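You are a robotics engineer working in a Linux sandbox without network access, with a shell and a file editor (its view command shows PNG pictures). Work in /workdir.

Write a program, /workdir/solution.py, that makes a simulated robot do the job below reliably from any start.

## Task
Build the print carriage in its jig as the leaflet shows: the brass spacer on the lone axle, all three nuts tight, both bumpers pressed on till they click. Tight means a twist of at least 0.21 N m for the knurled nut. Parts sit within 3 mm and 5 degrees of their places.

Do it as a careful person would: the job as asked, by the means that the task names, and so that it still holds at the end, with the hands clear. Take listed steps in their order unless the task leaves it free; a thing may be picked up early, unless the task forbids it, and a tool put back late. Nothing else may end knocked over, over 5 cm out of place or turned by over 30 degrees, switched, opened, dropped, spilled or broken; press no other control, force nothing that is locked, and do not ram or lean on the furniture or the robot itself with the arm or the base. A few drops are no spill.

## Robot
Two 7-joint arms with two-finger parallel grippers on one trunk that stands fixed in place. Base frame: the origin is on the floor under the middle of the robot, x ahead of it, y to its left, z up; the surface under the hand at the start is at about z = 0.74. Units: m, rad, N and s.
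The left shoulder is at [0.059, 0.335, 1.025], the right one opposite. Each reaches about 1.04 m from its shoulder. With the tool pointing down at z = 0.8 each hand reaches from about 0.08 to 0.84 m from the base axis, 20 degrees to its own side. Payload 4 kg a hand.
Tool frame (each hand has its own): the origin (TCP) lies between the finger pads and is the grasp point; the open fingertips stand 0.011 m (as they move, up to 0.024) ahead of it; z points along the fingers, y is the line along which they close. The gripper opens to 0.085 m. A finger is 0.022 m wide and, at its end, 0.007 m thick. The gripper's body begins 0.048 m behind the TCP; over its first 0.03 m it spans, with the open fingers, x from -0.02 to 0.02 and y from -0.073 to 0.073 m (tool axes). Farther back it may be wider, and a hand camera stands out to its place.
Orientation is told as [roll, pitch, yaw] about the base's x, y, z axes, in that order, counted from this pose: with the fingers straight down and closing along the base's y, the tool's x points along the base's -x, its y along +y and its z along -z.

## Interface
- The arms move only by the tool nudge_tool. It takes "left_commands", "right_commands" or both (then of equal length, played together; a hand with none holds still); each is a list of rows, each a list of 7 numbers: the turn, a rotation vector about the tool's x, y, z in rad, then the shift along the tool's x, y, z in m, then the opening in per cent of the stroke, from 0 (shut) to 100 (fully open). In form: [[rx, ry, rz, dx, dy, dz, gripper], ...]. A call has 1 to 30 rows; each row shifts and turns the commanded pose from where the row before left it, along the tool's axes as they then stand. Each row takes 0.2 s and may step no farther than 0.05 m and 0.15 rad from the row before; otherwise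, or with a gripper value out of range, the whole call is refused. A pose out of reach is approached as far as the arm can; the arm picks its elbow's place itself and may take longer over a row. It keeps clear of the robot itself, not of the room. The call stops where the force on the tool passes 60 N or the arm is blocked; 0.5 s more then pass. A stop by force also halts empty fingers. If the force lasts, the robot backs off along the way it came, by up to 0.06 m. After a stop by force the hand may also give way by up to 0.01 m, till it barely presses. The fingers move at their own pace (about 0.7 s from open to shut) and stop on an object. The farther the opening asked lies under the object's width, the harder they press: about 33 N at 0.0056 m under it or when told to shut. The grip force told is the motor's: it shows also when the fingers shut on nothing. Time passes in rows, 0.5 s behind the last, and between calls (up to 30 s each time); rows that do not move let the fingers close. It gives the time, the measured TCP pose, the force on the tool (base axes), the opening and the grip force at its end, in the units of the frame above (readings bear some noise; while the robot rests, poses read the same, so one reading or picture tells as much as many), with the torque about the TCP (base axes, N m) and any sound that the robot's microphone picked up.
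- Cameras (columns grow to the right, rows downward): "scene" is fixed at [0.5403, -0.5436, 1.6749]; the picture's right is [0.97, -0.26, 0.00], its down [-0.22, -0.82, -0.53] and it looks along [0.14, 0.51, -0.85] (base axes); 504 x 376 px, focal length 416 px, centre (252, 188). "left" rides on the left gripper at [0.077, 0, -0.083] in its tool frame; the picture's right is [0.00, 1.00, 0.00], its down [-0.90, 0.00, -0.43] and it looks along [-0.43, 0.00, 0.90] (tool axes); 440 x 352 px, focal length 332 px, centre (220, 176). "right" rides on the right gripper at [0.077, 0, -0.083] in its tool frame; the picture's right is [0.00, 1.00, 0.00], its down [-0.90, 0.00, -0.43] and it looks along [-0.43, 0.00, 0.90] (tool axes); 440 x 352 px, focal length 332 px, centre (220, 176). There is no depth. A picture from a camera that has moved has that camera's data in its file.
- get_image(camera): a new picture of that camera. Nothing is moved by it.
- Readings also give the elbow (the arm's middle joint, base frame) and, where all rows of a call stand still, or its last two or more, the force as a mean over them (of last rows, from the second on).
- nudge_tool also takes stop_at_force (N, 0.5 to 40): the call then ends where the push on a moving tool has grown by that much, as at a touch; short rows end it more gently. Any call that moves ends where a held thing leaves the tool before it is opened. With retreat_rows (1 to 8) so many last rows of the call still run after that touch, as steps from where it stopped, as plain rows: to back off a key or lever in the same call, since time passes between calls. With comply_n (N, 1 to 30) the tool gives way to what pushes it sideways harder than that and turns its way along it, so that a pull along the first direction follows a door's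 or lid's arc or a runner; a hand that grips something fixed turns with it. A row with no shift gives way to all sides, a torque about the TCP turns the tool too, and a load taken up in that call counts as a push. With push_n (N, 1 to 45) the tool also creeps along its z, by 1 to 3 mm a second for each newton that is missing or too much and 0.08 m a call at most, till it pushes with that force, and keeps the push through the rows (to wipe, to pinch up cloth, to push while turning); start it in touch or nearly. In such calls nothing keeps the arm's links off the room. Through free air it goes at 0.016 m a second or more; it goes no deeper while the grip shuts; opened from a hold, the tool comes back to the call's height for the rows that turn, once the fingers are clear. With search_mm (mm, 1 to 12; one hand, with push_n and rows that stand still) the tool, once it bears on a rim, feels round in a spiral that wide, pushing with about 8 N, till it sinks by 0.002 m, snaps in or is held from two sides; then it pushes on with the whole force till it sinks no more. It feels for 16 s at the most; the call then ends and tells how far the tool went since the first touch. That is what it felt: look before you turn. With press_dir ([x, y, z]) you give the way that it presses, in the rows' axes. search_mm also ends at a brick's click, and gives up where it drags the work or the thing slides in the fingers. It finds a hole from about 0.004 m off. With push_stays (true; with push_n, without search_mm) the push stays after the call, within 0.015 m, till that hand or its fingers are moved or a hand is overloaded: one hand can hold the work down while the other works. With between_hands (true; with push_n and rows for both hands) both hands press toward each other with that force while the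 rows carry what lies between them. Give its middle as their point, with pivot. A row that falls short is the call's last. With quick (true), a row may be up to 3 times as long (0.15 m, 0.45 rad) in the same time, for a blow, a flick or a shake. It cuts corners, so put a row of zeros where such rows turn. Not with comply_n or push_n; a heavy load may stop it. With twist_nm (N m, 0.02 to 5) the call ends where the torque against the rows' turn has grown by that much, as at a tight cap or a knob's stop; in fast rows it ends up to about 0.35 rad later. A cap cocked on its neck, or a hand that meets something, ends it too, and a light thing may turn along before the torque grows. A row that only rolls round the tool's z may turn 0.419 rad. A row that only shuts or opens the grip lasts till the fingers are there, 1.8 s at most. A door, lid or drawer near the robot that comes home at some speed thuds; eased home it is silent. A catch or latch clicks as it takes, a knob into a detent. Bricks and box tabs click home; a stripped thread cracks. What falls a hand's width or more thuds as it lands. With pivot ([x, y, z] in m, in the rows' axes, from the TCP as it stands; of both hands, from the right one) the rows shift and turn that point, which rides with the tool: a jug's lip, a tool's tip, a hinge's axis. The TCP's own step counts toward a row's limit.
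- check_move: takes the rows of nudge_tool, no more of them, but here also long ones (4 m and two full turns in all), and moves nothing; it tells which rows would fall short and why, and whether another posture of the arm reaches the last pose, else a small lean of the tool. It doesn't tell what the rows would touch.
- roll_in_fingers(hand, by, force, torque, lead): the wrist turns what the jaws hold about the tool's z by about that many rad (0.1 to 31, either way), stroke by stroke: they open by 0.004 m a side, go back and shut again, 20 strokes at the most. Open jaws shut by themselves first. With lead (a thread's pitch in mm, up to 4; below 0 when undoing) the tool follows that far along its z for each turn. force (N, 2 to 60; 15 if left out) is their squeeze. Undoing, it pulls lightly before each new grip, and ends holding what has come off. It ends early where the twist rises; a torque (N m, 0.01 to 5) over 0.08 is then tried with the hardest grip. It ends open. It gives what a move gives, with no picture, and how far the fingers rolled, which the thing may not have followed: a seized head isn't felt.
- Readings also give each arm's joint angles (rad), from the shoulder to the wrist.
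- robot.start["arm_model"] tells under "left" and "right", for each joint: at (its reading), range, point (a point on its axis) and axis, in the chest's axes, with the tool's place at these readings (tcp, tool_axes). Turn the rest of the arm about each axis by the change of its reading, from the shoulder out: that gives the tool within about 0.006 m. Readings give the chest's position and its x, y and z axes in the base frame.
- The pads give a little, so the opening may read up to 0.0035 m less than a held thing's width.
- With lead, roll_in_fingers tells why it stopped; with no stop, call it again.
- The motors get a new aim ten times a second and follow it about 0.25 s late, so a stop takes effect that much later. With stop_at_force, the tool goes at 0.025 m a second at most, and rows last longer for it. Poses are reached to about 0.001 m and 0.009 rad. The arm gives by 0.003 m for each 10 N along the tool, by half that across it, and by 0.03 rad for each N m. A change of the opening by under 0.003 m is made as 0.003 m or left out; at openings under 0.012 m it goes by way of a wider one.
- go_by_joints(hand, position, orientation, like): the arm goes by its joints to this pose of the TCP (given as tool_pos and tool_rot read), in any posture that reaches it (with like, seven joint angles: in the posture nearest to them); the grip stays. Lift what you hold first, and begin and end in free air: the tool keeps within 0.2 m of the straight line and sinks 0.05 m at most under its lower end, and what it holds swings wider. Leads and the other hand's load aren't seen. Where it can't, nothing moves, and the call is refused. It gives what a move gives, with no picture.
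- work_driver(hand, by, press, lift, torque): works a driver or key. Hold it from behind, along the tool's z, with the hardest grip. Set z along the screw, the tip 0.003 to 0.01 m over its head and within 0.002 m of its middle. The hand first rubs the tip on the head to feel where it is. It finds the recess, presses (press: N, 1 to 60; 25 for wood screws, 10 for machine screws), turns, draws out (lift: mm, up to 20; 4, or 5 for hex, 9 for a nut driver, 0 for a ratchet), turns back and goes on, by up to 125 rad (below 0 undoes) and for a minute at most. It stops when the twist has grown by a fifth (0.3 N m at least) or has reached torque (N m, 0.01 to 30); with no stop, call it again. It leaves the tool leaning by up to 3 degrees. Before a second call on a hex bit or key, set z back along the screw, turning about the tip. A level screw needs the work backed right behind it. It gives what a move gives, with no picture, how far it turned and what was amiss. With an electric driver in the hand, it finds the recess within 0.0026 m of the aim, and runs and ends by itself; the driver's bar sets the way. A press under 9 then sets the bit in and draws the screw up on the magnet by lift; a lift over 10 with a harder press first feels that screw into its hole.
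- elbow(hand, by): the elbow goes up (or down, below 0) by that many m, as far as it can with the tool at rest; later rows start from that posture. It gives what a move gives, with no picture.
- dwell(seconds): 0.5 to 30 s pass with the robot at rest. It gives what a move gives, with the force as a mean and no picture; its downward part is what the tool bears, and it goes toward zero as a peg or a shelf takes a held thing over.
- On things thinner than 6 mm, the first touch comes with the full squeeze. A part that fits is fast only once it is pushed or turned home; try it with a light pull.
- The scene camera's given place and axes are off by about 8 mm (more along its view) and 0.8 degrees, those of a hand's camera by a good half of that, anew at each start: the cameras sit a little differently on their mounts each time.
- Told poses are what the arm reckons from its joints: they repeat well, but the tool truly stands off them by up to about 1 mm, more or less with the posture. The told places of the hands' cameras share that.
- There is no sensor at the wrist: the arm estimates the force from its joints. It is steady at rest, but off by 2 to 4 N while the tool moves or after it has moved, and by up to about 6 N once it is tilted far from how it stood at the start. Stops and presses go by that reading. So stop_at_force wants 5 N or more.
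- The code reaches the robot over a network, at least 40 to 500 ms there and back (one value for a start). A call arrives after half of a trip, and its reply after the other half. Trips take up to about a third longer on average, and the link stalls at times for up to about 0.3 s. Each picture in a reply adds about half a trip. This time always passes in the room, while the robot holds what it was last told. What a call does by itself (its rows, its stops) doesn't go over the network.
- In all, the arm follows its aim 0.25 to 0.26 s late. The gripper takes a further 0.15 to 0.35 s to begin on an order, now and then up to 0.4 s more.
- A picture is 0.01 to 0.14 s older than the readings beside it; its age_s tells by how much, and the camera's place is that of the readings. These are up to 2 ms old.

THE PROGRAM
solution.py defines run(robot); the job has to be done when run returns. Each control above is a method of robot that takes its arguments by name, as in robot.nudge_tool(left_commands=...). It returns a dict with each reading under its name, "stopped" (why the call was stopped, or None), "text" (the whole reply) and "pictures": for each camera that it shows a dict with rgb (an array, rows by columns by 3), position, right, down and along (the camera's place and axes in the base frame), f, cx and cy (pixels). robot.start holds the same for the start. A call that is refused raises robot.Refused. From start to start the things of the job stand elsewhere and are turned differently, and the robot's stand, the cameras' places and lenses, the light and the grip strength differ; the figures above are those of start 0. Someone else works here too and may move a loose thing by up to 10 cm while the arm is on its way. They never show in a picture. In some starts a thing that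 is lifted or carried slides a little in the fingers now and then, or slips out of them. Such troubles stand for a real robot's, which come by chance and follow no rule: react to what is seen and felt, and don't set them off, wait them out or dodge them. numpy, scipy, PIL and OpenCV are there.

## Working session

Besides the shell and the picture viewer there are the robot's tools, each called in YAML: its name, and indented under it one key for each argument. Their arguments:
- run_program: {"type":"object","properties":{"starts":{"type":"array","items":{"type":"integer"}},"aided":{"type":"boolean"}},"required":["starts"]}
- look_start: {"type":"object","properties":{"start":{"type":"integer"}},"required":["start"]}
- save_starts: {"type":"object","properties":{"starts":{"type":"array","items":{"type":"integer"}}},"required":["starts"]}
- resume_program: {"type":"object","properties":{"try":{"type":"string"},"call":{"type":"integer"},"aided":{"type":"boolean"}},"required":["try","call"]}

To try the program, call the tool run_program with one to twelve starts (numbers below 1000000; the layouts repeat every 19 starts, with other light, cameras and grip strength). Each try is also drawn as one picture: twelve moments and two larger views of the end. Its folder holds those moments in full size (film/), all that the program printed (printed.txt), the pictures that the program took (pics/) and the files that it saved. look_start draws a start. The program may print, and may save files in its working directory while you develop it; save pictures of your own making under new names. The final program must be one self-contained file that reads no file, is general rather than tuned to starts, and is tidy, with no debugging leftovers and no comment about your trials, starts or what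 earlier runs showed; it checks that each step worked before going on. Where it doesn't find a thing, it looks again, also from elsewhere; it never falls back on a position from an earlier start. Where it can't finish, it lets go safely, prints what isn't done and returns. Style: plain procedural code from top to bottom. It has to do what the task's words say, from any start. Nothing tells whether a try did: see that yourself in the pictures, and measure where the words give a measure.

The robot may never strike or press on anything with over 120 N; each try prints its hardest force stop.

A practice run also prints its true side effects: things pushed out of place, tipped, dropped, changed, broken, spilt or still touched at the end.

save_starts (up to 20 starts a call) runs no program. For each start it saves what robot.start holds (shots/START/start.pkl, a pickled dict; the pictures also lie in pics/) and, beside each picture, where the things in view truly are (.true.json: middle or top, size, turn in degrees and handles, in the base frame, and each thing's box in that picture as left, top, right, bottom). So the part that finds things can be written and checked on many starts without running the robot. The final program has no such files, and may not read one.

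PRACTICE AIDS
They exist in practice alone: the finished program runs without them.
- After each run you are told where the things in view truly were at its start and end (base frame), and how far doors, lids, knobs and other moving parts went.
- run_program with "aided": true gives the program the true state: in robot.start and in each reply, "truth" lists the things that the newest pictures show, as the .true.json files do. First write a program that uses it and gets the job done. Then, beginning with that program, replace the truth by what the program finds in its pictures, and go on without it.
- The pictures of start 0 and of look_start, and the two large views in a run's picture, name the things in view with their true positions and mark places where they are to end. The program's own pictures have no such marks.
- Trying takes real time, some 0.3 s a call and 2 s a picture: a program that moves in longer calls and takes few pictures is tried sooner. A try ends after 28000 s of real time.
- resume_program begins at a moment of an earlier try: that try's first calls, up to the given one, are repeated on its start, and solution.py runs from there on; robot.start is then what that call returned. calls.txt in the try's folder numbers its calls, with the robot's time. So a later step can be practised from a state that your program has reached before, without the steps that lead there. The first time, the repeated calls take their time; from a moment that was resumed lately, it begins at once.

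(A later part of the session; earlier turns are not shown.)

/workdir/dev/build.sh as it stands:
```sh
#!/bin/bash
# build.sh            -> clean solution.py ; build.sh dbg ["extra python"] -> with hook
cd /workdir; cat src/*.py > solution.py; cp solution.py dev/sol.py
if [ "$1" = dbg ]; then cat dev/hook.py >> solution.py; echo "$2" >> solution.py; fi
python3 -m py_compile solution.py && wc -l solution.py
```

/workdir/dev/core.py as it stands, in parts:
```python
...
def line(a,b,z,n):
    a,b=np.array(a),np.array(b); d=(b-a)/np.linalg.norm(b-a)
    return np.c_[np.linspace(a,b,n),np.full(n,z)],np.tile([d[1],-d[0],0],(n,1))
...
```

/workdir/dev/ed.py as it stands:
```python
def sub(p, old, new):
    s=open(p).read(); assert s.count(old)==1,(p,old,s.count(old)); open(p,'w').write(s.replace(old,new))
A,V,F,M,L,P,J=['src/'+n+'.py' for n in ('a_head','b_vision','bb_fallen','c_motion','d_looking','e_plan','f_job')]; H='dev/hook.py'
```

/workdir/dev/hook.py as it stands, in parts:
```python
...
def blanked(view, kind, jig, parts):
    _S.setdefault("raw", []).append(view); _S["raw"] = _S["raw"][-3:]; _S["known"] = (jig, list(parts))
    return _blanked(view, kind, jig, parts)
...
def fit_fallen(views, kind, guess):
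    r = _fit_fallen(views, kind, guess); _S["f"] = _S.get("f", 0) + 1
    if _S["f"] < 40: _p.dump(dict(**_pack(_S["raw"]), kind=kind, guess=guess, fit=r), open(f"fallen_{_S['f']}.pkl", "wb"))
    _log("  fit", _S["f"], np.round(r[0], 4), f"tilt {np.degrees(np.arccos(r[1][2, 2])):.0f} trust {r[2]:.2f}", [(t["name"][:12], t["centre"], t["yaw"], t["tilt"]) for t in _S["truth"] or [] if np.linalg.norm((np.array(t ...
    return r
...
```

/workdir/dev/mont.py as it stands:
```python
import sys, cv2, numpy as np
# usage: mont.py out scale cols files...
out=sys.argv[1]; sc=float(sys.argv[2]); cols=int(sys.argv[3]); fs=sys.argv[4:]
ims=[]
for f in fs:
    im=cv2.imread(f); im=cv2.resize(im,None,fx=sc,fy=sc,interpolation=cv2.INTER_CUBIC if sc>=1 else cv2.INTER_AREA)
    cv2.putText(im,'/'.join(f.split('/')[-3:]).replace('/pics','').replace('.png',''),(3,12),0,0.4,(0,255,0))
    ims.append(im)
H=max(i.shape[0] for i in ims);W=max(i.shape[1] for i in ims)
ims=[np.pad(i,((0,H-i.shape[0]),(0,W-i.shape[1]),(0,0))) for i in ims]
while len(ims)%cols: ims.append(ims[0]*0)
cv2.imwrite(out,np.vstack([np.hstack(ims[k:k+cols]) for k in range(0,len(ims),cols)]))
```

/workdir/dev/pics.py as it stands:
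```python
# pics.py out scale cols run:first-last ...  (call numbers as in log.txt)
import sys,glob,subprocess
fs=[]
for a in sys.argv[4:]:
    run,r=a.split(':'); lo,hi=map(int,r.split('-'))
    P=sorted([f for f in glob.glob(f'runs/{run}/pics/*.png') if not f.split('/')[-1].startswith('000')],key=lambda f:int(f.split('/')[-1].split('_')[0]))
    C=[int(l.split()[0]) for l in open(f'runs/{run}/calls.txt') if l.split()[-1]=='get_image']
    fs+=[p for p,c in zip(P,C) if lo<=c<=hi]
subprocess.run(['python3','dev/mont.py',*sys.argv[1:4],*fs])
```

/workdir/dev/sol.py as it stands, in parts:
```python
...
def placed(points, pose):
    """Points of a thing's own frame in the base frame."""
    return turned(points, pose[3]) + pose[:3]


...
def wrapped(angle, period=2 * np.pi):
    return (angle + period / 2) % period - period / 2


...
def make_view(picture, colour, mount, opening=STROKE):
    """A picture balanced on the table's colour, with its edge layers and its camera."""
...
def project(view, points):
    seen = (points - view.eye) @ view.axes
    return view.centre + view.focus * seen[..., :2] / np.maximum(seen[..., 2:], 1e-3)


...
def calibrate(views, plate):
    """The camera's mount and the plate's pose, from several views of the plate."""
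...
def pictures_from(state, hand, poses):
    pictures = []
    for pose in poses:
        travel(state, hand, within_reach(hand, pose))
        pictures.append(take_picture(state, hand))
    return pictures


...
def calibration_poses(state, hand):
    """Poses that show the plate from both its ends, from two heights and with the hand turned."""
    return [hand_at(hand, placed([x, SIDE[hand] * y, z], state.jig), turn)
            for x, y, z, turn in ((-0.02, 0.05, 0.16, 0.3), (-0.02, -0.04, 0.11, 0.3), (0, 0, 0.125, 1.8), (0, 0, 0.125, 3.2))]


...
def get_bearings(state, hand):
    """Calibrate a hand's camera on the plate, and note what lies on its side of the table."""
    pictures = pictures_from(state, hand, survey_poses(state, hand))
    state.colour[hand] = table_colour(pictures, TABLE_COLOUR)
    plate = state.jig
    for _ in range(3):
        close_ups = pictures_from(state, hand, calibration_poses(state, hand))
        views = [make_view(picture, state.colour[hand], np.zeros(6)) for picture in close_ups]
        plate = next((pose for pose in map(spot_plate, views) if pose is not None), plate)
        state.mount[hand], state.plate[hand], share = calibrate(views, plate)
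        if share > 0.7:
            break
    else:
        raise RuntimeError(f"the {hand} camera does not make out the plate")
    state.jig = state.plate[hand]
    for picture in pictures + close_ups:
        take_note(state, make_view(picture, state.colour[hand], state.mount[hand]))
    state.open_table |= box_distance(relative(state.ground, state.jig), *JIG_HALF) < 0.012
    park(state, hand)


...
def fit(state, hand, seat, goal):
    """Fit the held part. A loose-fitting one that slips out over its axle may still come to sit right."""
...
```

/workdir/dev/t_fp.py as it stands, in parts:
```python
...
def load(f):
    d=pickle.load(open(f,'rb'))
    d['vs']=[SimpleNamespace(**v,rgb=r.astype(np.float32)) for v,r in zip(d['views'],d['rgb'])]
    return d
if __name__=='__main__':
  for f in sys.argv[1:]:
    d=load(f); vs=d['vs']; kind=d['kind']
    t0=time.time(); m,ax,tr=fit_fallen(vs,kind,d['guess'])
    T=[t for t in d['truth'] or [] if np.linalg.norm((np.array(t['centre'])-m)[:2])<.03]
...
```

run_program:
  starts: [49,50,51,52,53,54,55,56]
  aided: true

```text
start 49: the program ran to its end; ended at 1119 s after 673 calls; force stops 0; side effects: none; picture: runs/018_start49/film.png
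truly, at the start (base frame, m): round wheel spacer middle [0.67, 0.36, 0.746], turned -55.0 degrees; guide wheel middle [0.751, 0.458, 0.747], turned 2.0 degrees; round wheel spacer middle [0.578, 0.287, 0.746], turned -19.0 degrees; guide wheel middle [0.507, 0.38, 0.747], turned -123.0 degrees; hex wheel spacer middle [0.509, 0.1, 0.746], turned 112.0 degrees; guide wheel middle [0.524, 0.264, 0.747], turned 98.0 degrees; wheel yoke middle [0.58, -0.178, 0.745], turned -50.0 degrees; knurled nut middle [0.549, -0.324, 0.749], turned -97.0 degrees; knurled nut middle [0.484, 0.044, 0.749], turned -21.0 degrees; knurled nut middle [0.49, -0.025, 0.749], turned 82.0 degrees; end bumper middle [0.719, -0.289, 0.75], turned 100.0 degrees; end bumper middle [0.462, -0.094, 0.75], turned 168.0 degrees; carriage plate middle [0.64, 0.08, 0.783], turned -90.0 degrees; leaflet middle [0.913, 0.018, 0.873], turned -108.0 degrees
truly, at the end (base frame, m): guide wheel middle [0.605, 0.08, 0.783], turned -30.0 degrees; guide wheel middle [0.675, 0.138, 0.783], turned 176.0 degrees; guide wheel middle [0.674, 0.022, 0.783], turned 75.0 degrees; wheel yoke middle [0.639, 0.08, 0.8], turned -90.0 degrees; knurled nut middle [0.674, 0.022, 0.821], turned -171.0 degrees; knurled nut middle [0.674, 0.138, 0.821], turned 115.0 degrees; knurled nut middle [0.604, 0.08, 0.821], turned -133.0 degrees; end bumper middle [0.604, 0.002, 0.774], turned -4.0 degrees; end bumper middle [0.604, 0.158, 0.774], turned -28.0 degrees; carriage plate middle [0.64, 0.08, 0.783], turned -90.0 degrees; leaflet middle [0.913, 0.018, 0.873], turned -108.0 degrees
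96 LOST brass spacer at [-36, 0, 114] -> [([-36, 1, 6], 0)]
121 LOST round spacer at [8, 99, 97] -> []
154 LOST round spacer at [34, -58, 112] -> []
219 LOST wheel at [-36, 0, 111] -> [([-49, 52, 7], 180)]
226 the wheel is not seen on its seat.
291 LOST wheel at [34, -58, 111] -> []
385 LOST bumper at [-39, -77, 78] -> [([-26, -126, -8], 180)]
431 the bumper is no longer in the fingers.
433 LOST bumper at [9, -190, 91] -> [([-14, -155, -14], 0)]
471 LOST bumper at [-37, -78, 76] -> [([-37, -79, 16], 17)]
644 LOST yoke at [-30, -45, 113] -> [([-93, -90, 2], 30)]
745 LOST nut at [15, -108, 103] -> []
776 the right hand was stopped on its way: stopped in row 5 (right hand): the held thing left the tool; the comman
778 LOST nut at [-21, -193, 36] -> [([-10, -189, -15], 180)]
869 LOST nut at [34, -58, 116] -> [([39, -162, -15], 180)]
1119 The carriage is built.

start 50: the program ran to its end; ended at 633 s after 386 calls; force stops 0; side effects: none; picture: runs/018_start50/film.png
truly, at the start (base frame, m): round wheel spacer middle [0.677, 0.335, 0.746], turned 165.0 degrees; guide wheel middle [0.506, -0.065, 0.747], turned 124.0 degrees; round wheel spacer middle [0.749, 0.15, 0.746], turned -134.0 degrees; guide wheel middle [0.609, 0.249, 0.747], turned 78.0 degrees; hex wheel spacer middle [0.535, 0.239, 0.746], turned -77.0 degrees; guide wheel middle [0.769, -0.025, 0.747], turned 170.0 degrees; wheel yoke middle [0.917, -0.264, 0.745], turned -64.0 degrees; knurled nut middle [0.748, -0.197, 0.749], turned -55.0 degrees; knurled nut middle [0.563, -0.349, 0.749], turned -174.0 degrees; knurled nut middle [0.493, -0.303, 0.749], turned 13.0 degrees; end bumper middle [0.594, -0.247, 0.75], turned -51.0 degrees; end bumper middle [0.647, -0.463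, 0.75], turned 116.0 degrees; carriage plate middle [0.64, -0.02, 0.783], turned -90.0 degrees
truly, at the end (base frame, m): guide wheel middle [0.674, -0.078, 0.783], turned 113.0 degrees; guide wheel middle [0.664, 0.074, 0.771], turned 139.0 degrees; hex wheel spacer middle [0.604, -0.02, 0.77], turned -91.0 degrees; guide wheel middle [0.674, 0.038, 0.785], turned -175.0 degrees; wheel yoke middle [0.917, -0.264, 0.745], turned -64.0 degrees; knurled nut middle [0.748, -0.197, 0.749], turned -55.0 degrees; knurled nut middle [0.563, -0.349, 0.749], turned -174.0 degrees; knurled nut middle [0.493, -0.303, 0.749], turned 13.0 degrees; end bumper middle [0.594, -0.247, 0.75], turned -51.0 degrees; end bumper middle [0.647, -0.463, 0.75], turned 116.0 degrees; carriage plate middle [0.64, -0.02, 0.783], turned -90.0 degrees; leaflet middle [0.956, 0.098, 0.873], turned -101.0 degrees
94 LOST brass spacer at [-36, 0, 113] -> [([-44, 38, 6], 0)]
103 the brass spacer is not seen on its seat.
215 LOST round spacer at [33, 58, 114] -> [([33, 58, 6], 0)]
245 LOST round spacer at [30, -58, 113] -> [([34, -58, 6], 0)]
274 LOST wheel at [24, 86, 110] -> [([-1, 284, -17], 0)]
337 LOST wheel at [34, 58, 110] -> [([26, 81, 21], 48)]
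345 the wheel is not seen on its seat.
539 the wheel is not clear for the fingers.
569 the wheel is not clear for the fingers.
633 Not done: wheels, bumpers, yoke, nuts

start 51: the program ran to its end; ended at 1373 s after 666 calls; force stops 0; side effects: none; picture: runs/018_start51/film.png
truly, at the start (base frame, m): round wheel spacer middle [0.726, 0.13, 0.746], turned -77.0 degrees; guide wheel middle [0.409, 0.398, 0.747], turned -44.0 degrees; round wheel spacer middle [0.512, 0.306, 0.746], turned 30.0 degrees; guide wheel middle [0.708, 0.242, 0.747], turned 97.0 degrees; hex wheel spacer middle [0.567, 0.353, 0.746], turned -108.0 degrees; guide wheel middle [0.68, 0.412, 0.747], turned 87.0 degrees; wheel yoke middle [0.429, -0.011, 0.745], turned 1.0 degrees; knurled nut middle [0.616, -0.389, 0.749], turned -38.0 degrees; knurled nut middle [0.523, -0.259, 0.749], turned -82.0 degrees; knurled nut middle [0.606, -0.12, 0.749], turned 22.0 degrees; end bumper middle [0.475, -0.198, 0.75], turned -8.0 degrees; end bumper middle [0.585, -0.183, 0.75], turned 0.0 degrees; carriage plate middle [0.59, 0.08, 0.783], turned -90.0 degrees; leaflet middle [0.888, 0.03, 0.873], turned -95.0 degrees
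truly, at the end (base frame, m): guide wheel middle [0.624, 0.138, 0.783], turned 167.0 degrees; guide wheel middle [0.554, 0.079, 0.783], turned 70.0 degrees; guide wheel middle [0.623, 0.021, 0.783], turned 32.0 degrees; wheel yoke middle [0.608, 0.051, 0.769], turned -39.0 degrees; knurled nut middle [0.606, -0.12, 0.749], turned 22.0 degrees; end bumper middle [0.554, 0.157, 0.774], turned 13.0 degrees; end bumper middle [0.554, 0.001, 0.774], turned 20.0 degrees; carriage plate middle [0.59, 0.079, 0.783], turned -90.0 degrees; leaflet middle [0.888, 0.03, 0.873], turned -95.0 degrees
120 LOST brass spacer at [-35, 29, 112] -> [([-42, 50, 6], 0)]
246 LOST round spacer at [34, 58, 114] -> [([34, 58, 6], 0)]
282 LOST round spacer at [14, -8, 98] -> [([-7, 46, 6], 0)]
421 LOST wheel at [-36, 0, 111] -> [([-36, 1, 19], 0)]
458 LOST wheel at [35, -57, 110] -> [([36, -18, 7], 0)]
470 the wheel is not seen on its seat.
641 LOST bumper at [-37, -78, 77] -> [([-38, -75, 16], 22)]
722 LOST bumper at [-38, -78, 74] -> [([-39, -78, 16], 23)]
915 LOST yoke at [3, 1, 113] -> [([14, -19, 5], 0)]
922 the yoke is not seen on its seat.
956 the yoke is not clear for the fingers.
991 the yoke is not clear for the fingers.
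1025 the left hand was stopped on its way: stopped in row 4 (left hand): the held thing left the tool; the commande
1045 the yoke is not between the fingers.
1080 the yoke is not clear for the fingers.
1373 Not done: yoke, nuts

start 52: the program ran to its end; ended at 192 s after 102 calls; force stops 0; side effects: carriage spacer on the floor; picture: runs/018_start52/film.png
truly, at the start (base frame, m): round wheel spacer middle [0.713, 0.472, 0.746], turned 103.0 degrees; guide wheel middle [0.547, 0.382, 0.747], turned 49.0 degrees; round wheel spacer middle [0.489, 0.272, 0.746], turned -87.0 degrees; guide wheel middle [0.768, 0.268, 0.747], turned 4.0 degrees; hex wheel spacer middle [0.505, 0.206, 0.746], turned 105.0 degrees; guide wheel middle [0.62, 0.272, 0.747], turned 97.0 degrees; wheel yoke middle [0.73, -0.292, 0.745], turned 46.0 degrees; knurled nut middle [0.485, -0.066, 0.749], turned 178.0 degrees; knurled nut middle [0.779, 0.073, 0.749], turned 51.0 degrees; knurled nut middle [0.576, -0.163, 0.749], turned 18.0 degrees; end bumper middle [0.448, -0.227, 0.75], turned -168.0 degrees; end bumper middle [0.497, 0.11, 0.75], turned 107.0 degrees; carriage plate middle [0.64, 0.08, 0.783], turned -90.0 degrees
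truly, at the end (base frame, m): round wheel spacer middle [0.713, 0.472, 0.746], turned 103.0 degrees; guide wheel middle [0.547, 0.382, 0.747], turned 49.0 degrees; round wheel spacer middle [0.489, 0.272, 0.746], turned -87.0 degrees; guide wheel middle [0.768, 0.268, 0.747], turned 4.0 degrees; guide wheel middle [0.62, 0.272, 0.747], turned 97.0 degrees; wheel yoke middle [0.73, -0.292, 0.745], turned 46.0 degrees; knurled nut middle [0.779, 0.073, 0.749], turned 51.0 degrees; knurled nut middle [0.576, -0.163, 0.749], turned 18.0 degrees; end bumper middle [0.497, 0.11, 0.75], turned 107.0 degrees; carriage plate middle [0.64, 0.08, 0.783], turned -90.0 degrees; leaflet middle [0.999, 0.071, 0.873], turned -90.0 degrees
123 LOST brass spacer at [-37, 0, 112] -> [([-1680, 1484, -758], 0)]
135 the brass spacer is not seen on its seat.
192 Not done: brass spacer, round spacers, wheels, bumpers, yoke, nuts

start 53: the program ran to its end; ended at 132 s after 75 calls; force stops 0; side effects: none; picture: runs/018_start53/film.png
truly, at the start (base frame, m): round wheel spacer middle [0.482, 0.336, 0.746], turned -150.0 degrees; guide wheel middle [0.681, 0.39, 0.747], turned 129.0 degrees; round wheel spacer middle [0.499, 0.182, 0.746], turned -160.0 degrees; guide wheel middle [0.498, 0.067, 0.747], turned 179.0 degrees; hex wheel spacer middle [0.662, 0.211, 0.746], turned 9.0 degrees; guide wheel middle [0.625, 0.293, 0.747], turned -47.0 degrees; wheel yoke middle [0.712, -0.2, 0.745], turned -11.0 degrees; knurled nut middle [0.551, -0.106, 0.749], turned 111.0 degrees; knurled nut middle [0.461, 0.125, 0.749], turned -97.0 degrees; knurled nut middle [0.612, -0.382, 0.749], turned 110.0 degrees; end bumper middle [0.565, -0.296, 0.75], turned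 176.0 degrees; end bumper middle [0.542, -0.23, 0.75], turned 51.0 degrees; carriage plate middle [0.64, 0.03, 0.783], turned -90.0 degrees
truly, at the end (base frame, m): round wheel spacer middle [0.482, 0.336, 0.746], turned -150.0 degrees; guide wheel middle [0.681, 0.39, 0.747], turned 129.0 degrees; round wheel spacer middle [0.499, 0.182, 0.746], turned -160.0 degrees; guide wheel middle [0.498, 0.067, 0.747], turned 179.0 degrees; hex wheel spacer middle [0.662, 0.211, 0.746], turned 9.0 degrees; guide wheel middle [0.625, 0.293, 0.747], turned -47.0 degrees; wheel yoke middle [0.712, -0.2, 0.745], turned -11.0 degrees; knurled nut middle [0.551, -0.106, 0.749], turned 111.0 degrees; knurled nut middle [0.461, 0.125, 0.749], turned -97.0 degrees; knurled nut middle [0.612, -0.382, 0.749], turned 110.0 degrees; end bumper middle [0.565, -0.296, 0.75], turned 176.0 degrees; end bumper middle [0.542, -0.23, 0.75], turned 51.0 degrees; carriage plate middle [0.64, 0.03, 0.783], turned -90.0 degrees; leaflet middle [0.966, 0.044, 0.873], turned -96.0 degrees
132 Giving up: the right camera does not make out the plate.
132 Not done: brass spacer, round spacers, wheels, bumpers, yoke, nuts

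start 54: the program ran to its end; ended at 240 s after 121 calls; force stops 0; side effects: none; picture: runs/018_start54/film.png
truly, at the start (base frame, m): round wheel spacer middle [0.626, 0.158, 0.746], turned 153.0 degrees; guide wheel middle [0.321, 0.094, 0.747], turned 113.0 degrees; round wheel spacer middle [0.357, 0.326, 0.746], turned -38.0 degrees; guide wheel middle [0.466, 0.555, 0.747], turned 158.0 degrees; hex wheel spacer middle [0.458, 0.396, 0.746], turned -179.0 degrees; guide wheel middle [0.528, 0.373, 0.747], turned -56.0 degrees; wheel yoke middle [0.528, -0.264, 0.745], turned 2.0 degrees; knurled nut middle [0.62, 0.229, 0.749], turned -130.0 degrees; knurled nut middle [0.404, -0.051, 0.749], turned 39.0 degrees; knurled nut middle [0.601, -0.067, 0.749], turned -52.0 degrees; end bumper middle [0.298, -0.03, 0.75], turned -152.0 degrees; end bumper middle [0.663, -0.148, 0.75], turned 179.0 degrees; carriage plate middle [0.49, 0.13, 0.783], turned -90.0 degrees; leaflet middle [0.808, 0.219, 0.873], turned -101.0 degrees
truly, at the end (base frame, m): 
121 LOST brass spacer at [-37, 27, 113] -> []
151 the brass spacer is not clear for the fingers.
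183 the brass spacer is not clear for the fingers.
240 Not done: brass spacer, round spacers, wheels, bumpers, yoke, nuts

start 55: the program ran to its end; ended at 5042 s after 2463 calls; force stops 0; side effects: none; picture: runs/018_start55/film.png
truly, at the start (base frame, m): round wheel spacer middle [0.38, 0.394, 0.746], turned 178.0 degrees; guide wheel middle [0.646, 0.237, 0.747], turned -152.0 degrees; round wheel spacer middle [0.36, 0.105, 0.746], turned -80.0 degrees; guide wheel middle [0.495, 0.382, 0.747], turned 37.0 degrees; hex wheel spacer middle [0.471, 0.445, 0.746], turned 32.0 degrees; guide wheel middle [0.318, 0.236, 0.747], turned 120.0 degrees; wheel yoke middle [0.458, -0.151, 0.745], turned 71.0 degrees; knurled nut middle [0.312, 0.039, 0.749], turned 95.0 degrees; knurled nut middle [0.31, -0.067, 0.749], turned 6.0 degrees; knurled nut middle [0.329, -0.255, 0.749], turned 104.0 degrees; end bumper middle [0.672, 0.137, 0.75], turned 22.0 degrees; end bumper middle [0.345, -0.178, 0.75], turned 150.0 degrees; carriage plate middle [0.49, 0.13, 0.783], turned -90.0 degrees
truly, at the end (base frame, m): guide wheel middle [0.525, 0.072, 0.783], turned 59.0 degrees; guide wheel middle [0.454, 0.13, 0.783], turned 20.0 degrees; guide wheel middle [0.525, 0.188, 0.783], turned 75.0 degrees; wheel yoke middle [0.489, 0.131, 0.8], turned -90.0 degrees; knurled nut middle [0.455, 0.13, 0.819], turned -149.0 degrees; knurled nut middle [0.525, 0.188, 0.821], turned -5.0 degrees; knurled nut middle [0.525, 0.072, 0.82], turned -16.0 degrees; end bumper middle [0.455, 0.208, 0.774], turned 2.0 degrees; end bumper middle [0.455, 0.052, 0.774], turned 151.0 degrees; carriage plate middle [0.491, 0.13, 0.783], turned -90.0 degrees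; leaflet middle [0.848, 0.174, 0.873], turned -98.0 degrees
114 LOST brass spacer at [-36, 0, 113] -> [([-59, 91, 12], 90)]
123 the brass spacer is not seen on its seat.
221 the round spacer is no longer where it was seen.
244 LOST round spacer at [34, 57, 113] -> [([6, 154, -18], 0)]
252 the round spacer is not seen on its seat.
285 LOST round spacer at [-13, -49, 97] -> [([-47, -40, 6], 0)]
428 LOST wheel at [33, 57, 111] -> [([23, 164, -17], 180)]
436 the wheel is not seen on its seat.
470 LOST wheel at [-37, 0, 111] -> [([-28, 31, 14], 18)]
478 the wheel is not seen on its seat.
650 LOST bumper at [-36, 78, 76] -> [([-12, 68, 10], 0)]
713 LOST bumper at [-29, 104, 76] -> [([-23, 219, -14], 0)]
836 LOST yoke at [4, 0, 112] -> [([-2, -13, 54], 15)]
842 the yoke is not seen on its seat.
941 LOST nut at [33, -58, 116] -> [([33, -59, 57], 0)]
1152 LOST nut at [-37, -1, 115] -> [([-37, 0, 57], 0), ([33, -59, 57], 0)]
2286 LOST nut at [66, -263, 7] -> []
4394 LOST nut at [-151, 27, 27] -> [([33, -59, 56], 0)]
5042 Not done: nuts

start 56: the program ran to its end; ended at 558 s after 352 calls; force stops 0; side effects: none; picture: runs/018_start56/film.png
truly, at the start (base frame, m): round wheel spacer middle [0.516, 0.377, 0.746], turned -136.0 degrees; guide wheel middle [0.455, 0.259, 0.747], turned 143.0 degrees; round wheel spacer middle [0.614, 0.208, 0.746], turned 149.0 degrees; guide wheel middle [0.424, 0.114, 0.747], turned -152.0 degrees; hex wheel spacer middle [0.458, 0.474, 0.746], turned -101.0 degrees; guide wheel middle [0.722, 0.247, 0.747], turned -27.0 degrees; wheel yoke middle [0.51, -0.205, 0.745], turned 80.0 degrees; knurled nut middle [0.392, -0.086, 0.749], turned -155.0 degrees; knurled nut middle [0.747, -0.209, 0.749], turned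 -82.0 degrees; knurled nut middle [0.411, -0.204, 0.749], turned 171.0 degrees; end bumper middle [0.614, -0.181, 0.75], turned -7.0 degrees; end bumper middle [0.665, -0.239, 0.75], turned -159.0 degrees; carriage plate middle [0.59, 0.03, 0.783], turned -90.0 degrees
truly, at the end (base frame, m): round wheel spacer middle [0.625, 0.088, 0.77], turned 114.0 degrees; guide wheel middle [0.455, 0.259, 0.747], turned 143.0 degrees; round wheel spacer middle [0.619, 0.141, 0.752], turned 147.0 degrees; guide wheel middle [0.424, 0.114, 0.747], turned -152.0 degrees; hex wheel spacer middle [0.555, 0.03, 0.77], turned -149.0 degrees; guide wheel middle [0.722, 0.247, 0.747], turned -27.0 degrees; wheel yoke middle [0.51, -0.205, 0.745], turned 80.0 degrees; knurled nut middle [0.392, -0.086, 0.749], turned -155.0 degrees; knurled nut middle [0.747, -0.209, 0.749], turned -82.0 degrees; knurled nut middle [0.411, -0.204, 0.749], turned 171.0 degrees; end bumper middle [0.614, -0.181, 0.75], turned -7.0 degrees; end bumper middle [0.665, -0.239, 0.75], turned -159.0 degrees; carriage plate middle [0.59, 0.03, 0.783], turned -90.0 degrees; leaflet middle [0.907, 0.089, 0.873], turned -94.0 degrees
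86 the brass spacer is not between the fingers.
115 LOST brass spacer at [-36, 1, 113] -> [([-43, 24, 6], 0)]
124 the brass spacer is not seen on its seat.
219 LOST round spacer at [35, 59, 114] -> [([28, 111, -12], 0)]
227 the round spacer is not seen on its seat.
260 the round spacer is not clear for the fingers.
295 the round spacer is not clear for the fingers.
384 LOST round spacer at [16, 109, 98] -> [([-3, 156, -18], 0), ([28, 111, -12], 0)]
558 Not done: round spacers, wheels, bumpers, yoke, nuts
```

```bash
cd /workdir
grep -v "  \. " runs/018_start53/log.txt | cut -c1-200; grep -h CALIBRATE runs/01[3-8]*/log.txt | awk -F, '{print $NF}' | cut -c1-5 | sort | awk '{a[NR]=$1} END{for(i=1;i<=12;i++) printf a[i]" "; print a[int(NR/2)], NR}'; python3 dev/pics.py /tmp/m.png 1 2 018_start53:45-58
```

```text
  29.4 #17  FIND_PLATE  -> [0.6387, 0.0315, 0.764, -0.0016] [0.6s]
  58.9 #37  CALIBRATE -> ([0.0045, -0.002, -0.0028, -0.0012, 0.0027, 0.0035],[0.6403, 0.0299, 0.764, 0.0013],0.9242) [0.4s]
  98.5 #59  CALIBRATE -> ([-0.0034, -0.0065, 0.0043, 0.0079, -0.0016, 0.0175],[0.6399, 0.0295, 0.764, 3.1205],0.2541) [0.4s]
 115.2 #67  CALIBRATE -> ([-0.0036, -0.0063, 0.0046, 0.0082, 0.0001, 0.012],[0.6398, 0.0294, 0.764, -3.1573],0.256) [0.4s]
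 131.7 #75  CALIBRATE -> ([-0.0016, -0.0045, 0.0143, 0.0038, -0.0002, -0.0001],[0.6399, 0.03, 0.764, -3.1433],0.3538) [0.4s]
 131.7 #75  PRINT Giving up: the right camera does not make out the plate.
 131.7 #75  PRINT Not done: brass spacer, round spacers, wheels, bumpers, yoke, nuts
0.254 0.256 0.353 0.900 0.903 0.904 0.904 0.905 0.906 0.907 0.907 0.910 0.928 74
```

View /tmp/m.png

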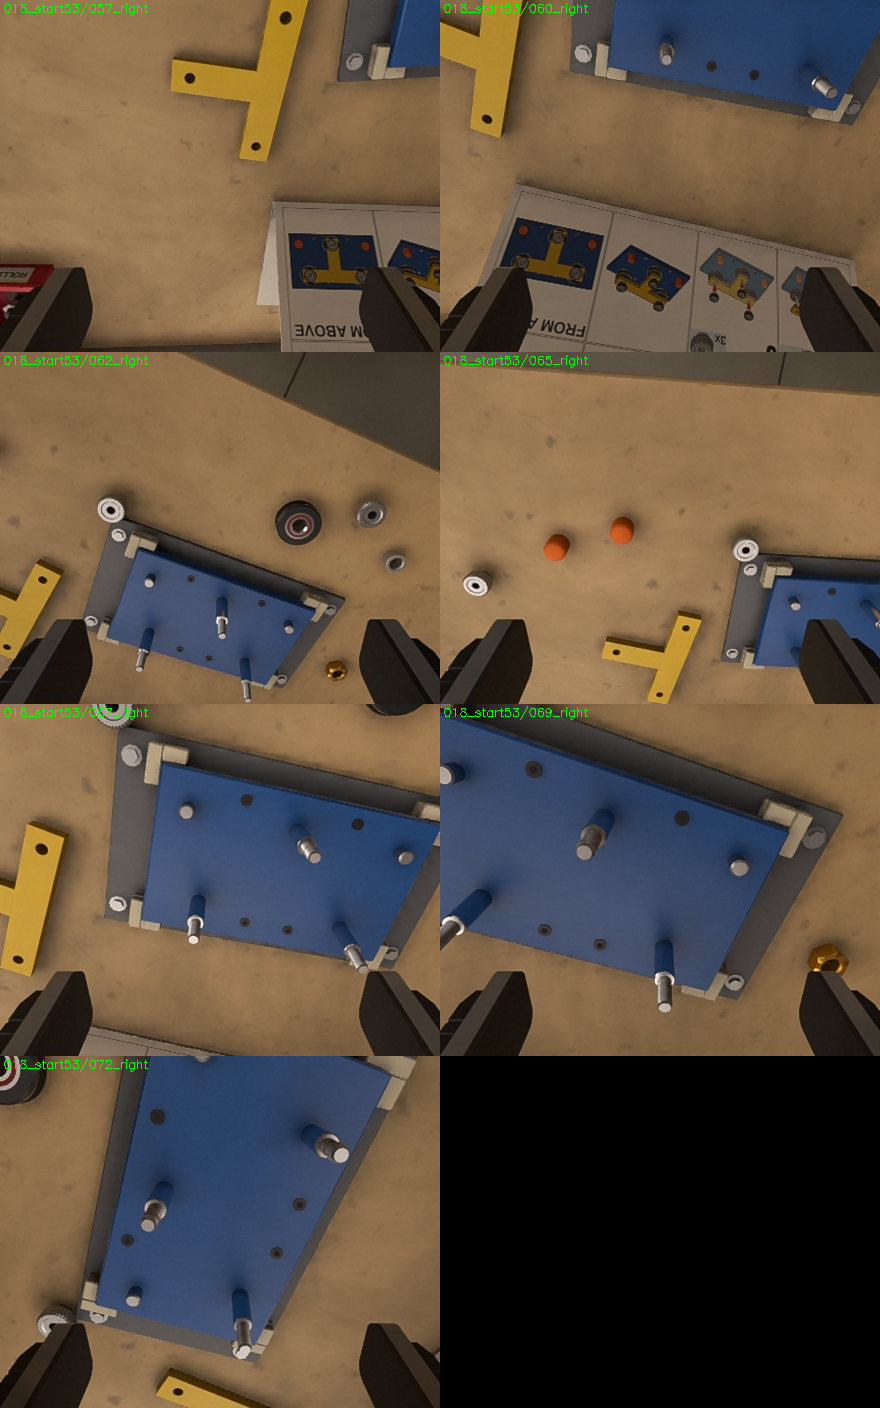

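```bash
cd /workdir; python3 - <<'EOF'
import sys; sys.path.insert(0,'dev')
from ed import *
sub(L,'''    plate = state.jig
    for _ in range(3):
        close_ups = pictures_from(state, hand, calibration_poses(state, hand))
        views = [make_view(picture, state.colour[hand], np.zeros(6)) for picture in close_ups]
        plate = next((pose for pose in map(spot_plate, views) if pose is not None), plate)
        state.mount[hand], state.plate[hand], share = calibrate(views, plate)
        if share > 0.7:
            break
    else:
        raise RuntimeError(f"the {hand} camera does not make out the plate")
    state.jig = state.plate[hand]
''','''    for _ in range(3):
        close_ups = pictures_from(state, hand, calibration_poses(state, hand))
        views = [make_view(picture, state.colour[hand], np.zeros(6)) for picture in close_ups]
        guesses = [state.jig, *[pose for pose in map(spot_plate, views) if pose is not None][:1]]
        fits = [calibrate(views, np.r_[guess[:3], wrapped(guess[3] + turn)]) for guess in guesses for turn in (0, np.pi)]
        state.mount[hand], state.jig, share = max(fits, key=lambda fit: fit[2])
        if share > 0.7:
            break
    else:
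        raise RuntimeError(f"the {hand} camera does not make out the plate")
    state.plate[hand] = state.jig
''')
EOF
dev/build.sh
cat > /tmp/jig.py <<'EOF'
import sys,pickle,glob; sys.path.insert(0,'dev')
from sol import *
from t_fp import load
d=load('runs/018_start56/fallen_2.pkl'); jig=d['known'][0]
rows=[]
for z in (-0.018,-0.012,0.0,0.004):
    ims=[]
    for v in d['vs']:
        xs=np.arange(-0.095,0.095,0.0005); ys=np.arange(0.06,0.15,0.0005)
        P=np.stack(np.meshgrid(xs,ys,[z],indexing='xy'),-1)[:,:,0]
        im=cv2.remap(v.rgb,project(v,placed(P.reshape(-1,3),jig)).reshape(*P.shape[:2],2).astype(np.float32),None,cv2.INTER_CUBIC)
        im=np.clip(im[...,::-1]*1.3,0,255).astype(np.uint8).copy()
        for k in range(-90,91,10): cv2.line(im,(int((k+95)*2),0),(int((k+95)*2),6 if k%50 else 14),(255,255,255))
        for k in range(60,150,10): cv2.line(im,(0,(k-60)*2),(6 if k%50 else 14,(k-60)*2),(255,255,255))
        ims.append(im)
    rows.append(np.hstack(ims))
cv2.imwrite('/tmp/m.png',np.vstack(rows))
EOF
python3 /tmp/jig.py; grep -v "  \. " runs/018_start56/log.txt | awk '$1>215 && $1<400' | cut -c1-250
```

```text
1374 solution.py
 219.1 #149 PRINT LOST round spacer at [35, 59, 114] -> [([28, 111, -12], 0)]
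 222.3 #153 locate round spacer d(mm) [2.7, -0.4, -0.0, -92.1] 0.19
 226.7 #157 locate round spacer d(mm) [-1.7, 4.1, 0.0, 0.2] 0.06
 226.7 #157 SEEN_SEATED  left round spacer (0.034,0.058,0) -> False [0.1s]
 226.7 #157 PRINT Trying again: the round spacer is not seen on its seat.
 235.8 #163 STRAYS   round spacer -> ([0.6213, 0.1437, 0.752]) [0.1s]
 249.8 #174   fit 2 [0.62   0.1427 0.7514] tilt 159 trust 0.58 [('round wheel ', [0.619, 0.141, 0.752], 147.0, 0)]
 249.8 #174 EXAMINE  left round spacer [0.6213, 0.1437, 0.752] -> {kind=round spacer pose=[0.62, 0.1427, 0.7421, -2.5602] trust=0.5754 tilt=1.771} [0.8s]
 249.8 #174 WAY_TO_FETCH {kind=round spacer pose=[0.62, 0.1427, 0.7421, -2.5602] trust=0.5754 tilt=1.771} arr -> (12.15,left,{kind=round spacer lean=0 span=0.021 symmetry=24 turn=0.5236 offset=[0.0, 0.0, 0.026] cost=0}) [1.4s]
 260.5 #178 PRINT Trying again: the round spacer is not clear for the fingers.
 270.2 #184 STRAYS   round spacer -> ([0.6222, 0.1415, 0.752]) [0.1s]
 284.0 #195   fit 3 [0.6194 0.1428 0.7512] tilt 159 trust 0.59 [('round wheel ', [0.619, 0.141, 0.752], 147.0, 0)]
 284.0 #195 EXAMINE  left round spacer [0.6222, 0.1415, 0.752] -> {kind=round spacer pose=[0.6194, 0.1428, 0.7418, -2.1967] trust=0.5932 tilt=1.762} [0.9s]
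 284.0 #195 WAY_TO_FETCH {kind=round spacer pose=[0.6194, 0.1428, 0.7418, -2.1967] trust=0.5932 tilt=1.762} arr -> (12.17,left,{kind=round spacer lean=0 span=0.021 symmetry=24 turn=0.5236 offset=[0.0, 0.0, 0.026] cost=0}) [1.4s]
 295.4 #199 PRINT Trying again: the round spacer is not clear for the fingers.
 305.4 #205 STRAYS   round spacer -> ([0.6223, 0.1415, 0.752]) [0.1s]
 307.4 #207 STRAYS   round spacer -> ([0.6213, 0.1417, 0.752]) [0.1s]
 309.3 #209 STRAYS   round spacer -> () [0.1s]
 314.8 #211 STRAYS   round spacer -> ([0.3657, 0.0456, 0.752]) [0.1s]
 322.4 #217   fit 4 [0.3633 0.0458 0.8441] tilt 156 trust 0.88 []
 322.4 #217 EXAMINE  left round spacer [0.3657, 0.0456, 0.752] -> None [0.7s]
 328.5 #219 STRAYS   round spacer -> () [0.1s]
 330.9 #221 STRAYS   round spacer -> ([0.8323, 0.2997, 0.752]) [0.1s]
 344.4 #227   fit 5 [0.8398 0.2877 0.7722] tilt 143 trust 0.79 []
 344.4 #227 EXAMINE  left round spacer [0.8323, 0.2997, 0.752] -> None [0.8s]
 351.7 #229 STRAYS   round spacer -> () [0.1s]
 354.5 #231 STRAYS   round spacer -> () [0.1s]
 357.1 #233 STRAYS   round spacer -> () [0.1s]
 359.4 #235 STRAYS   round spacer -> () [0.1s]
 366.8 #239 SEARCH  round spacer 2 -> None [6.8s]
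 366.8 #239 PLAN_MOVE  round spacer ((0.034,0.058,0),(0.034,-0.058,0)) -> {cost=0.003872 part={kind=round spacer pose=[0.5167, 0.3764, 0.74, -0.0017] trust=0.8939 tilt=None} hand=left grip={kind=round spacer lean=0 span=0.021 symmetry=24 turn=0.5236 
 369.6 #242 CONFIRM -> {kind=round spacer pose=[0.5168, 0.3768, 0.74, -0.0007] trust=0.8529 tilt=None} [0.4s]
 371.4 #244 locate round spacer d(mm) [-0.3, -0.3, -0.0, 76.7] 0.82
 382.2 #250 Trying again: the left hand was stopped on its way: injected slip.
 383.9 #253 PRINT LOST round spacer at [16, 109, 98] -> [([-3, 156, -18], 0), ([28, 111, -12], 0)]
 391.4 #258 STRAYS   round spacer -> ([0.6224, 0.1416, 0.752]) [0.1s]
 393.4 #260 STRAYS   round spacer -> ([0.6215, 0.1421, 0.752]) [0.1s]
 395.4 #262 STRAYS   round spacer -> () [0.1s]
```

View /tmp/m.png

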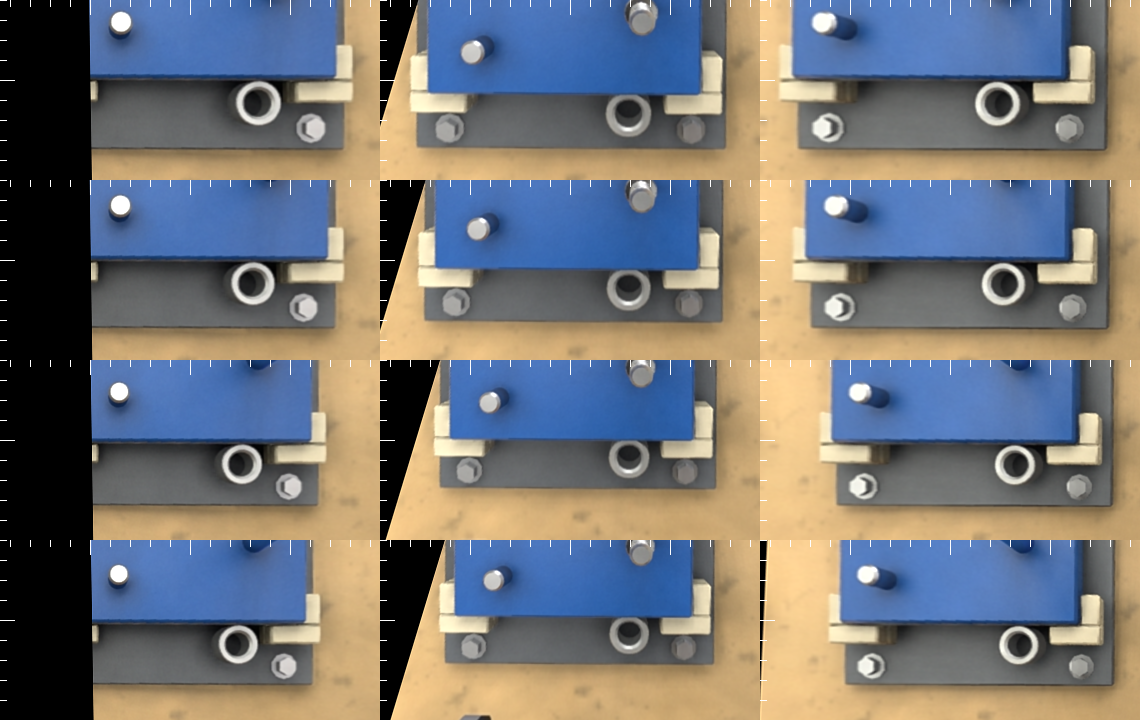

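```bash
cd /workdir; grep -v "  \. " runs/018_start54/log.txt | awk '$1>115 && $1<190' | cut -c1-230; grep -v "  \. " runs/018_start50/log.txt | awk '$1>330 && $1<580' | grep -v "STRAYS.*()" | cut -c1-200;  awk '$1>116 && $1<124' runs/018_start52/log.txt | cut -c1-170
```

```text
 118.7 #60  Trying again: the left hand was stopped on its way: injected slip.
 120.8 #63  PRINT LOST brass spacer at [-37, 27, 113] -> []
 129.9 #68  STRAYS   brass spacer -> ([0.4509, 0.1573, 0.779]) [0.2s]
 140.2 #74    fit 1 [0.4532 0.157  0.7666] tilt 8 trust 0.82 []
 140.2 #74  EXAMINE  left brass spacer [0.4509, 0.1573, 0.779] -> {kind=brass spacer pose=[0.4532, 0.157, 0.7593, 0.169] trust=0.8188 tilt=0.08889} [0.7s]
 140.2 #74  WAY_TO_FETCH {kind=brass spacer pose=[0.4532, 0.157, 0.7593, 0.169] trust=0.8188 tilt=0.08889} arr -> (14.97,left,{kind=brass spacer lean=-0.56 span=0.023 symmetry=6 turn=0.5236 offset=[0.0047, 0.0, 0.0281] cost=0}) [0
 150.9 #77  PRINT Trying again: the brass spacer is not clear for the fingers.
 161.8 #83  STRAYS   brass spacer -> ([0.4504, 0.1571, 0.779]) [0.1s]
 172.2 #89    fit 2 [0.4531 0.157  0.7669] tilt 171 trust 0.82 []
 172.2 #89  EXAMINE  left brass spacer [0.4504, 0.1571, 0.779] -> {kind=brass spacer pose=[0.4531, 0.157, 0.7595, -2.9331] trust=0.8232 tilt=1.901} [0.7s]
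 172.2 #89  WAY_TO_FETCH {kind=brass spacer pose=[0.4531, 0.157, 0.7595, -2.9331] trust=0.8232 tilt=1.901} arr -> (14.89,left,{kind=brass spacer lean=-0.52 span=0.023 symmetry=6 turn=0.5236 offset=[0.0044, 0.0, 0.0282] cost=0}) [0
 182.6 #92  PRINT Trying again: the brass spacer is not clear for the fingers.
 337.4 #217 PRINT LOST wheel at [34, 58, 110] -> [([26, 81, 21], 48)]
 340.8 #221 locate wheel d(mm) [-3.2, 3.3, 0.0, 0.2] 0.11
 345.1 #225 locate wheel d(mm) [-4.1, -0.1, 0.0, 3.9] 0.13
 345.1 #225 SEEN_SEATED  left wheel (0.034,0.058,0.012) -> False [0.1s]
 345.1 #225 PRINT Trying again: the wheel is not seen on its seat.
 364.1 #237 STRAYS   wheel -> ([0.4141, 0.014, 0.752]) [0.1s]
 374.4 #243   fit 3 [0.3797 0.0248 0.8168] tilt 29 trust 1.25 []
 374.4 #243 EXAMINE  left wheel [0.4141, 0.014, 0.752] -> None [0.8s]
 383.7 #247 STRAYS   wheel -> ([0.9483, 0.7815, 0.752]) [0.1s]
 393.6 #253   fit 4 [0.8864 0.7197 0.7593] tilt 49 trust -0.07 []
 393.6 #253 EXAMINE  left wheel [0.9483, 0.7815, 0.752] -> None [0.7s]
 415.9 #265 SEARCH  wheel 3 -> None [6.4s]
 415.9 #265 PLAN_MOVE  wheel ((-0.036,0,0.012),(0.034,0.058,0.012),(0.034,-0.058,0.012)) -> {cost=0.08139 part={kind=wheel pose=[0.5074, -0.0643, 0.74, -0.0703] trust=0.9073 tilt=None} hand=right grip
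 420.1 #268 CONFIRM -> {kind=wheel pose=[0.5068, -0.0644, 0.74, -0.0702] trust=0.9605 tilt=None} [0.4s]
 422.1 #270 locate wheel d(mm) [-0.3, -0.1, 0.0, 0.0] 0.96
 433.2 #277 BRING_OVER  right [0.6725, -0.0776, 0.7997, 0.0, -0.0, 6.2818] 0.039 -> None [0.0s]
 444.6 #283 locate wheel d(mm) [-0.6, 0.6, 0.0, -0.3] 0.86
 444.6 #283 SEEN_SEATED  right wheel (0.034,-0.058,0.012) -> True [0.0s]
 449.7 #286 PLAN_MOVE  wheel ((-0.036,0,0.012),(0.034,0.058,0.012)) -> {cost=4.061 part={kind=wheel pose=[0.77, -0.0245, 0.74, -0.1519] trust=0.8411 tilt=None} hand=right grip={kind=wheel lean=0.24 sp
 455.7 #290 CONFIRM -> {kind=wheel pose=[0.7687, -0.0243, 0.74, 0.0] trust=0.947 tilt=None} [0.3s]
 457.6 #292 locate wheel d(mm) [-0.5, 0.0, 0.0, 2.6] 0.90
 463.0 #295 RESTING_POSE  right left -> [0.6605, 0.17, 0.7662, 0.0, -0.24, 0.286] [0.0s]
 481.6 #303 PLAN_MOVE  wheel ((-0.036,0,0.012),(0.034,0.058,0.012)) -> {cost=0.02436 part={kind=wheel pose=[0.6617, 0.1704, 0.74, -0.2376] trust=0.5 tilt=None} hand=left grip={kind=wheel lean=0 span=0
 485.5 #306 CONFIRM -> {kind=wheel pose=[0.6629, 0.1706, 0.74, -0.0025] trust=0.9408 tilt=None} [0.4s]
 487.6 #308 locate wheel d(mm) [-0.4, -0.1, 0.0, 0.4] 0.95
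 499.1 #315 BRING_OVER  left [0.6733, 0.0379, 0.7999, 0.0, -0.0, 6.2831] 0.039 -> None [0.0s]
 512.0 #322 locate wheel d(mm) [0.7, -0.4, 0.0, -1.3] 0.78
 512.0 #322 SEEN_SEATED  left wheel (0.034,0.058,0.012) -> True [0.1s]
 520.7 #327 STRAYS   wheel -> ([0.6564, 0.0706, 0.779]) [0.1s]
 530.1 #333   fit 5 [0.6605 0.0769 0.7652] tilt 32 trust 0.43 [('guide wheel', [0.664, 0.074, 0.771], 139.0, 0)]
 530.1 #333 EXAMINE  left wheel [0.6564, 0.0706, 0.779] -> {kind=wheel pose=[0.6605, 0.0769, 0.7482, 0.0342] trust=0.4322 tilt=0.353} [0.8s]
 530.1 #333 WAY_TO_FETCH {kind=wheel pose=[0.6605, 0.0769, 0.7482, 0.0342] trust=0.4322 tilt=0.353} arr -> (13.57,left,{kind=wheel lean=-0.16 span=0.044 symmetry=24 turn=0.5236 offset=[0.0011, 0.0, 0.
 539.3 #336 PRINT Trying again: the wheel is not clear for the fingers.
 550.7 #342 STRAYS   wheel -> ([0.6568, 0.0719, 0.779]) [0.1s]
 559.9 #348   fit 6 [0.6611 0.0769 0.7658] tilt 27 trust 0.45 [('guide wheel', [0.664, 0.074, 0.771], 139.0, 0)]
 559.9 #348 EXAMINE  left wheel [0.6568, 0.0719, 0.779] -> {kind=wheel pose=[0.6611, 0.0769, 0.7499, 0.9654] trust=0.4487 tilt=0.3037} [0.8s]
 559.9 #348 WAY_TO_FETCH {kind=wheel pose=[0.6611, 0.0769, 0.7499, 0.9654] trust=0.4487 tilt=0.3037} arr -> (13.37,left,{kind=wheel lean=-0.04 span=0.044 symmetry=24 turn=0.5236 offset=[0.0003, 0.0, 0
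 569.3 #351 PRINT Trying again: the wheel is not clear for the fingers.
 579.9 #357 STRAYS   wheel -> ([0.6574, 0.0721, 0.779]) [0.1s]
 118.0 #61    . nudge l 7  [0.6031, 0.0798, 0.8519] [0.0, 0.002, 0.522] F [-0.9, 0.7, 0.8] w 0.0312
 120.6 #62    . nudge l 3  [0.6033, 0.0797, 0.8757] [-0.002, 0.002, 0.524] F [-1.4, 0.2, 0.1] w 0.0 heard: thud, thud, thud, thud
 122.7 #63    . nudge l 1  [0.6033, 0.0797, 0.8758] [-0.002, 0.002, 0.524] F [-1.4, 0.3, 0.2] w 0.0852
 122.7 #65  PRINT LOST brass spacer at [-37, 0, 112] -> [([-1680, 1484, -758], 0)]
```

```bash
cd /workdir; python3 - <<'EOF'
s=open('dev/t_fp.py').read()
s=s.replace("d=load(f); vs=d['vs']; kind=d['kind']\n    t0=time.time(); m,ax,tr=fit_fallen(vs,kind,d['guess'])","d=load(f); vs=d['vs']; kind=d['kind']\n    t0=time.time(); m,ax,tr=refit(d)")
s=s.replace("if __name__","def refit(d):\n    vs=[blanked(v,d['kind'],*d['known']) for v in d['vs']] if 'known' in d else d['vs']\n    return fit_fallen(vs,d['kind'],d['guess'])\nif __name__")
open('dev/t_fp.py','w').write(s)
EOF
ls runs/018_start54/fallen* runs/018_start50/fallen* | tr '\n' ' '; python3 dev/t_fp.py runs/018_start54/fallen_1.pkl runs/018_start50/fallen_{2,3,4,5}.pkl
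```

```text
runs/018_start50/fallen_1.pkl runs/018_start50/fallen_2.pkl runs/018_start50/fallen_3.pkl runs/018_start50/fallen_4.pkl runs/018_start50/fallen_5.pkl runs/018_start50/fallen_6.pkl runs/018_start50/fallen_7.pkl runs/018_start54/fallen_1.pkl runs/018_start54/fallen_2.pkl 018_start54/fallen_1.pkl brass spacer [0.453 0.157 0.767] tilt 9 trust 0.82 0.6s []
018_start50/fallen_2.pkl wheel [0.379 0.025 0.816] tilt 30 trust 1.26 0.7s []
018_start50/fallen_3.pkl wheel [0.38  0.025 0.817] tilt 29 trust 1.25 0.7s []
018_start50/fallen_4.pkl wheel [0.886 0.72  0.759] tilt 49 trust -0.07 0.7s []
018_start50/fallen_5.pkl wheel [0.661 0.077 0.765] tilt 31 trust 0.43 0.7s [('guide wheel', [-3.0, 3.0, -6.0], 0)]
```

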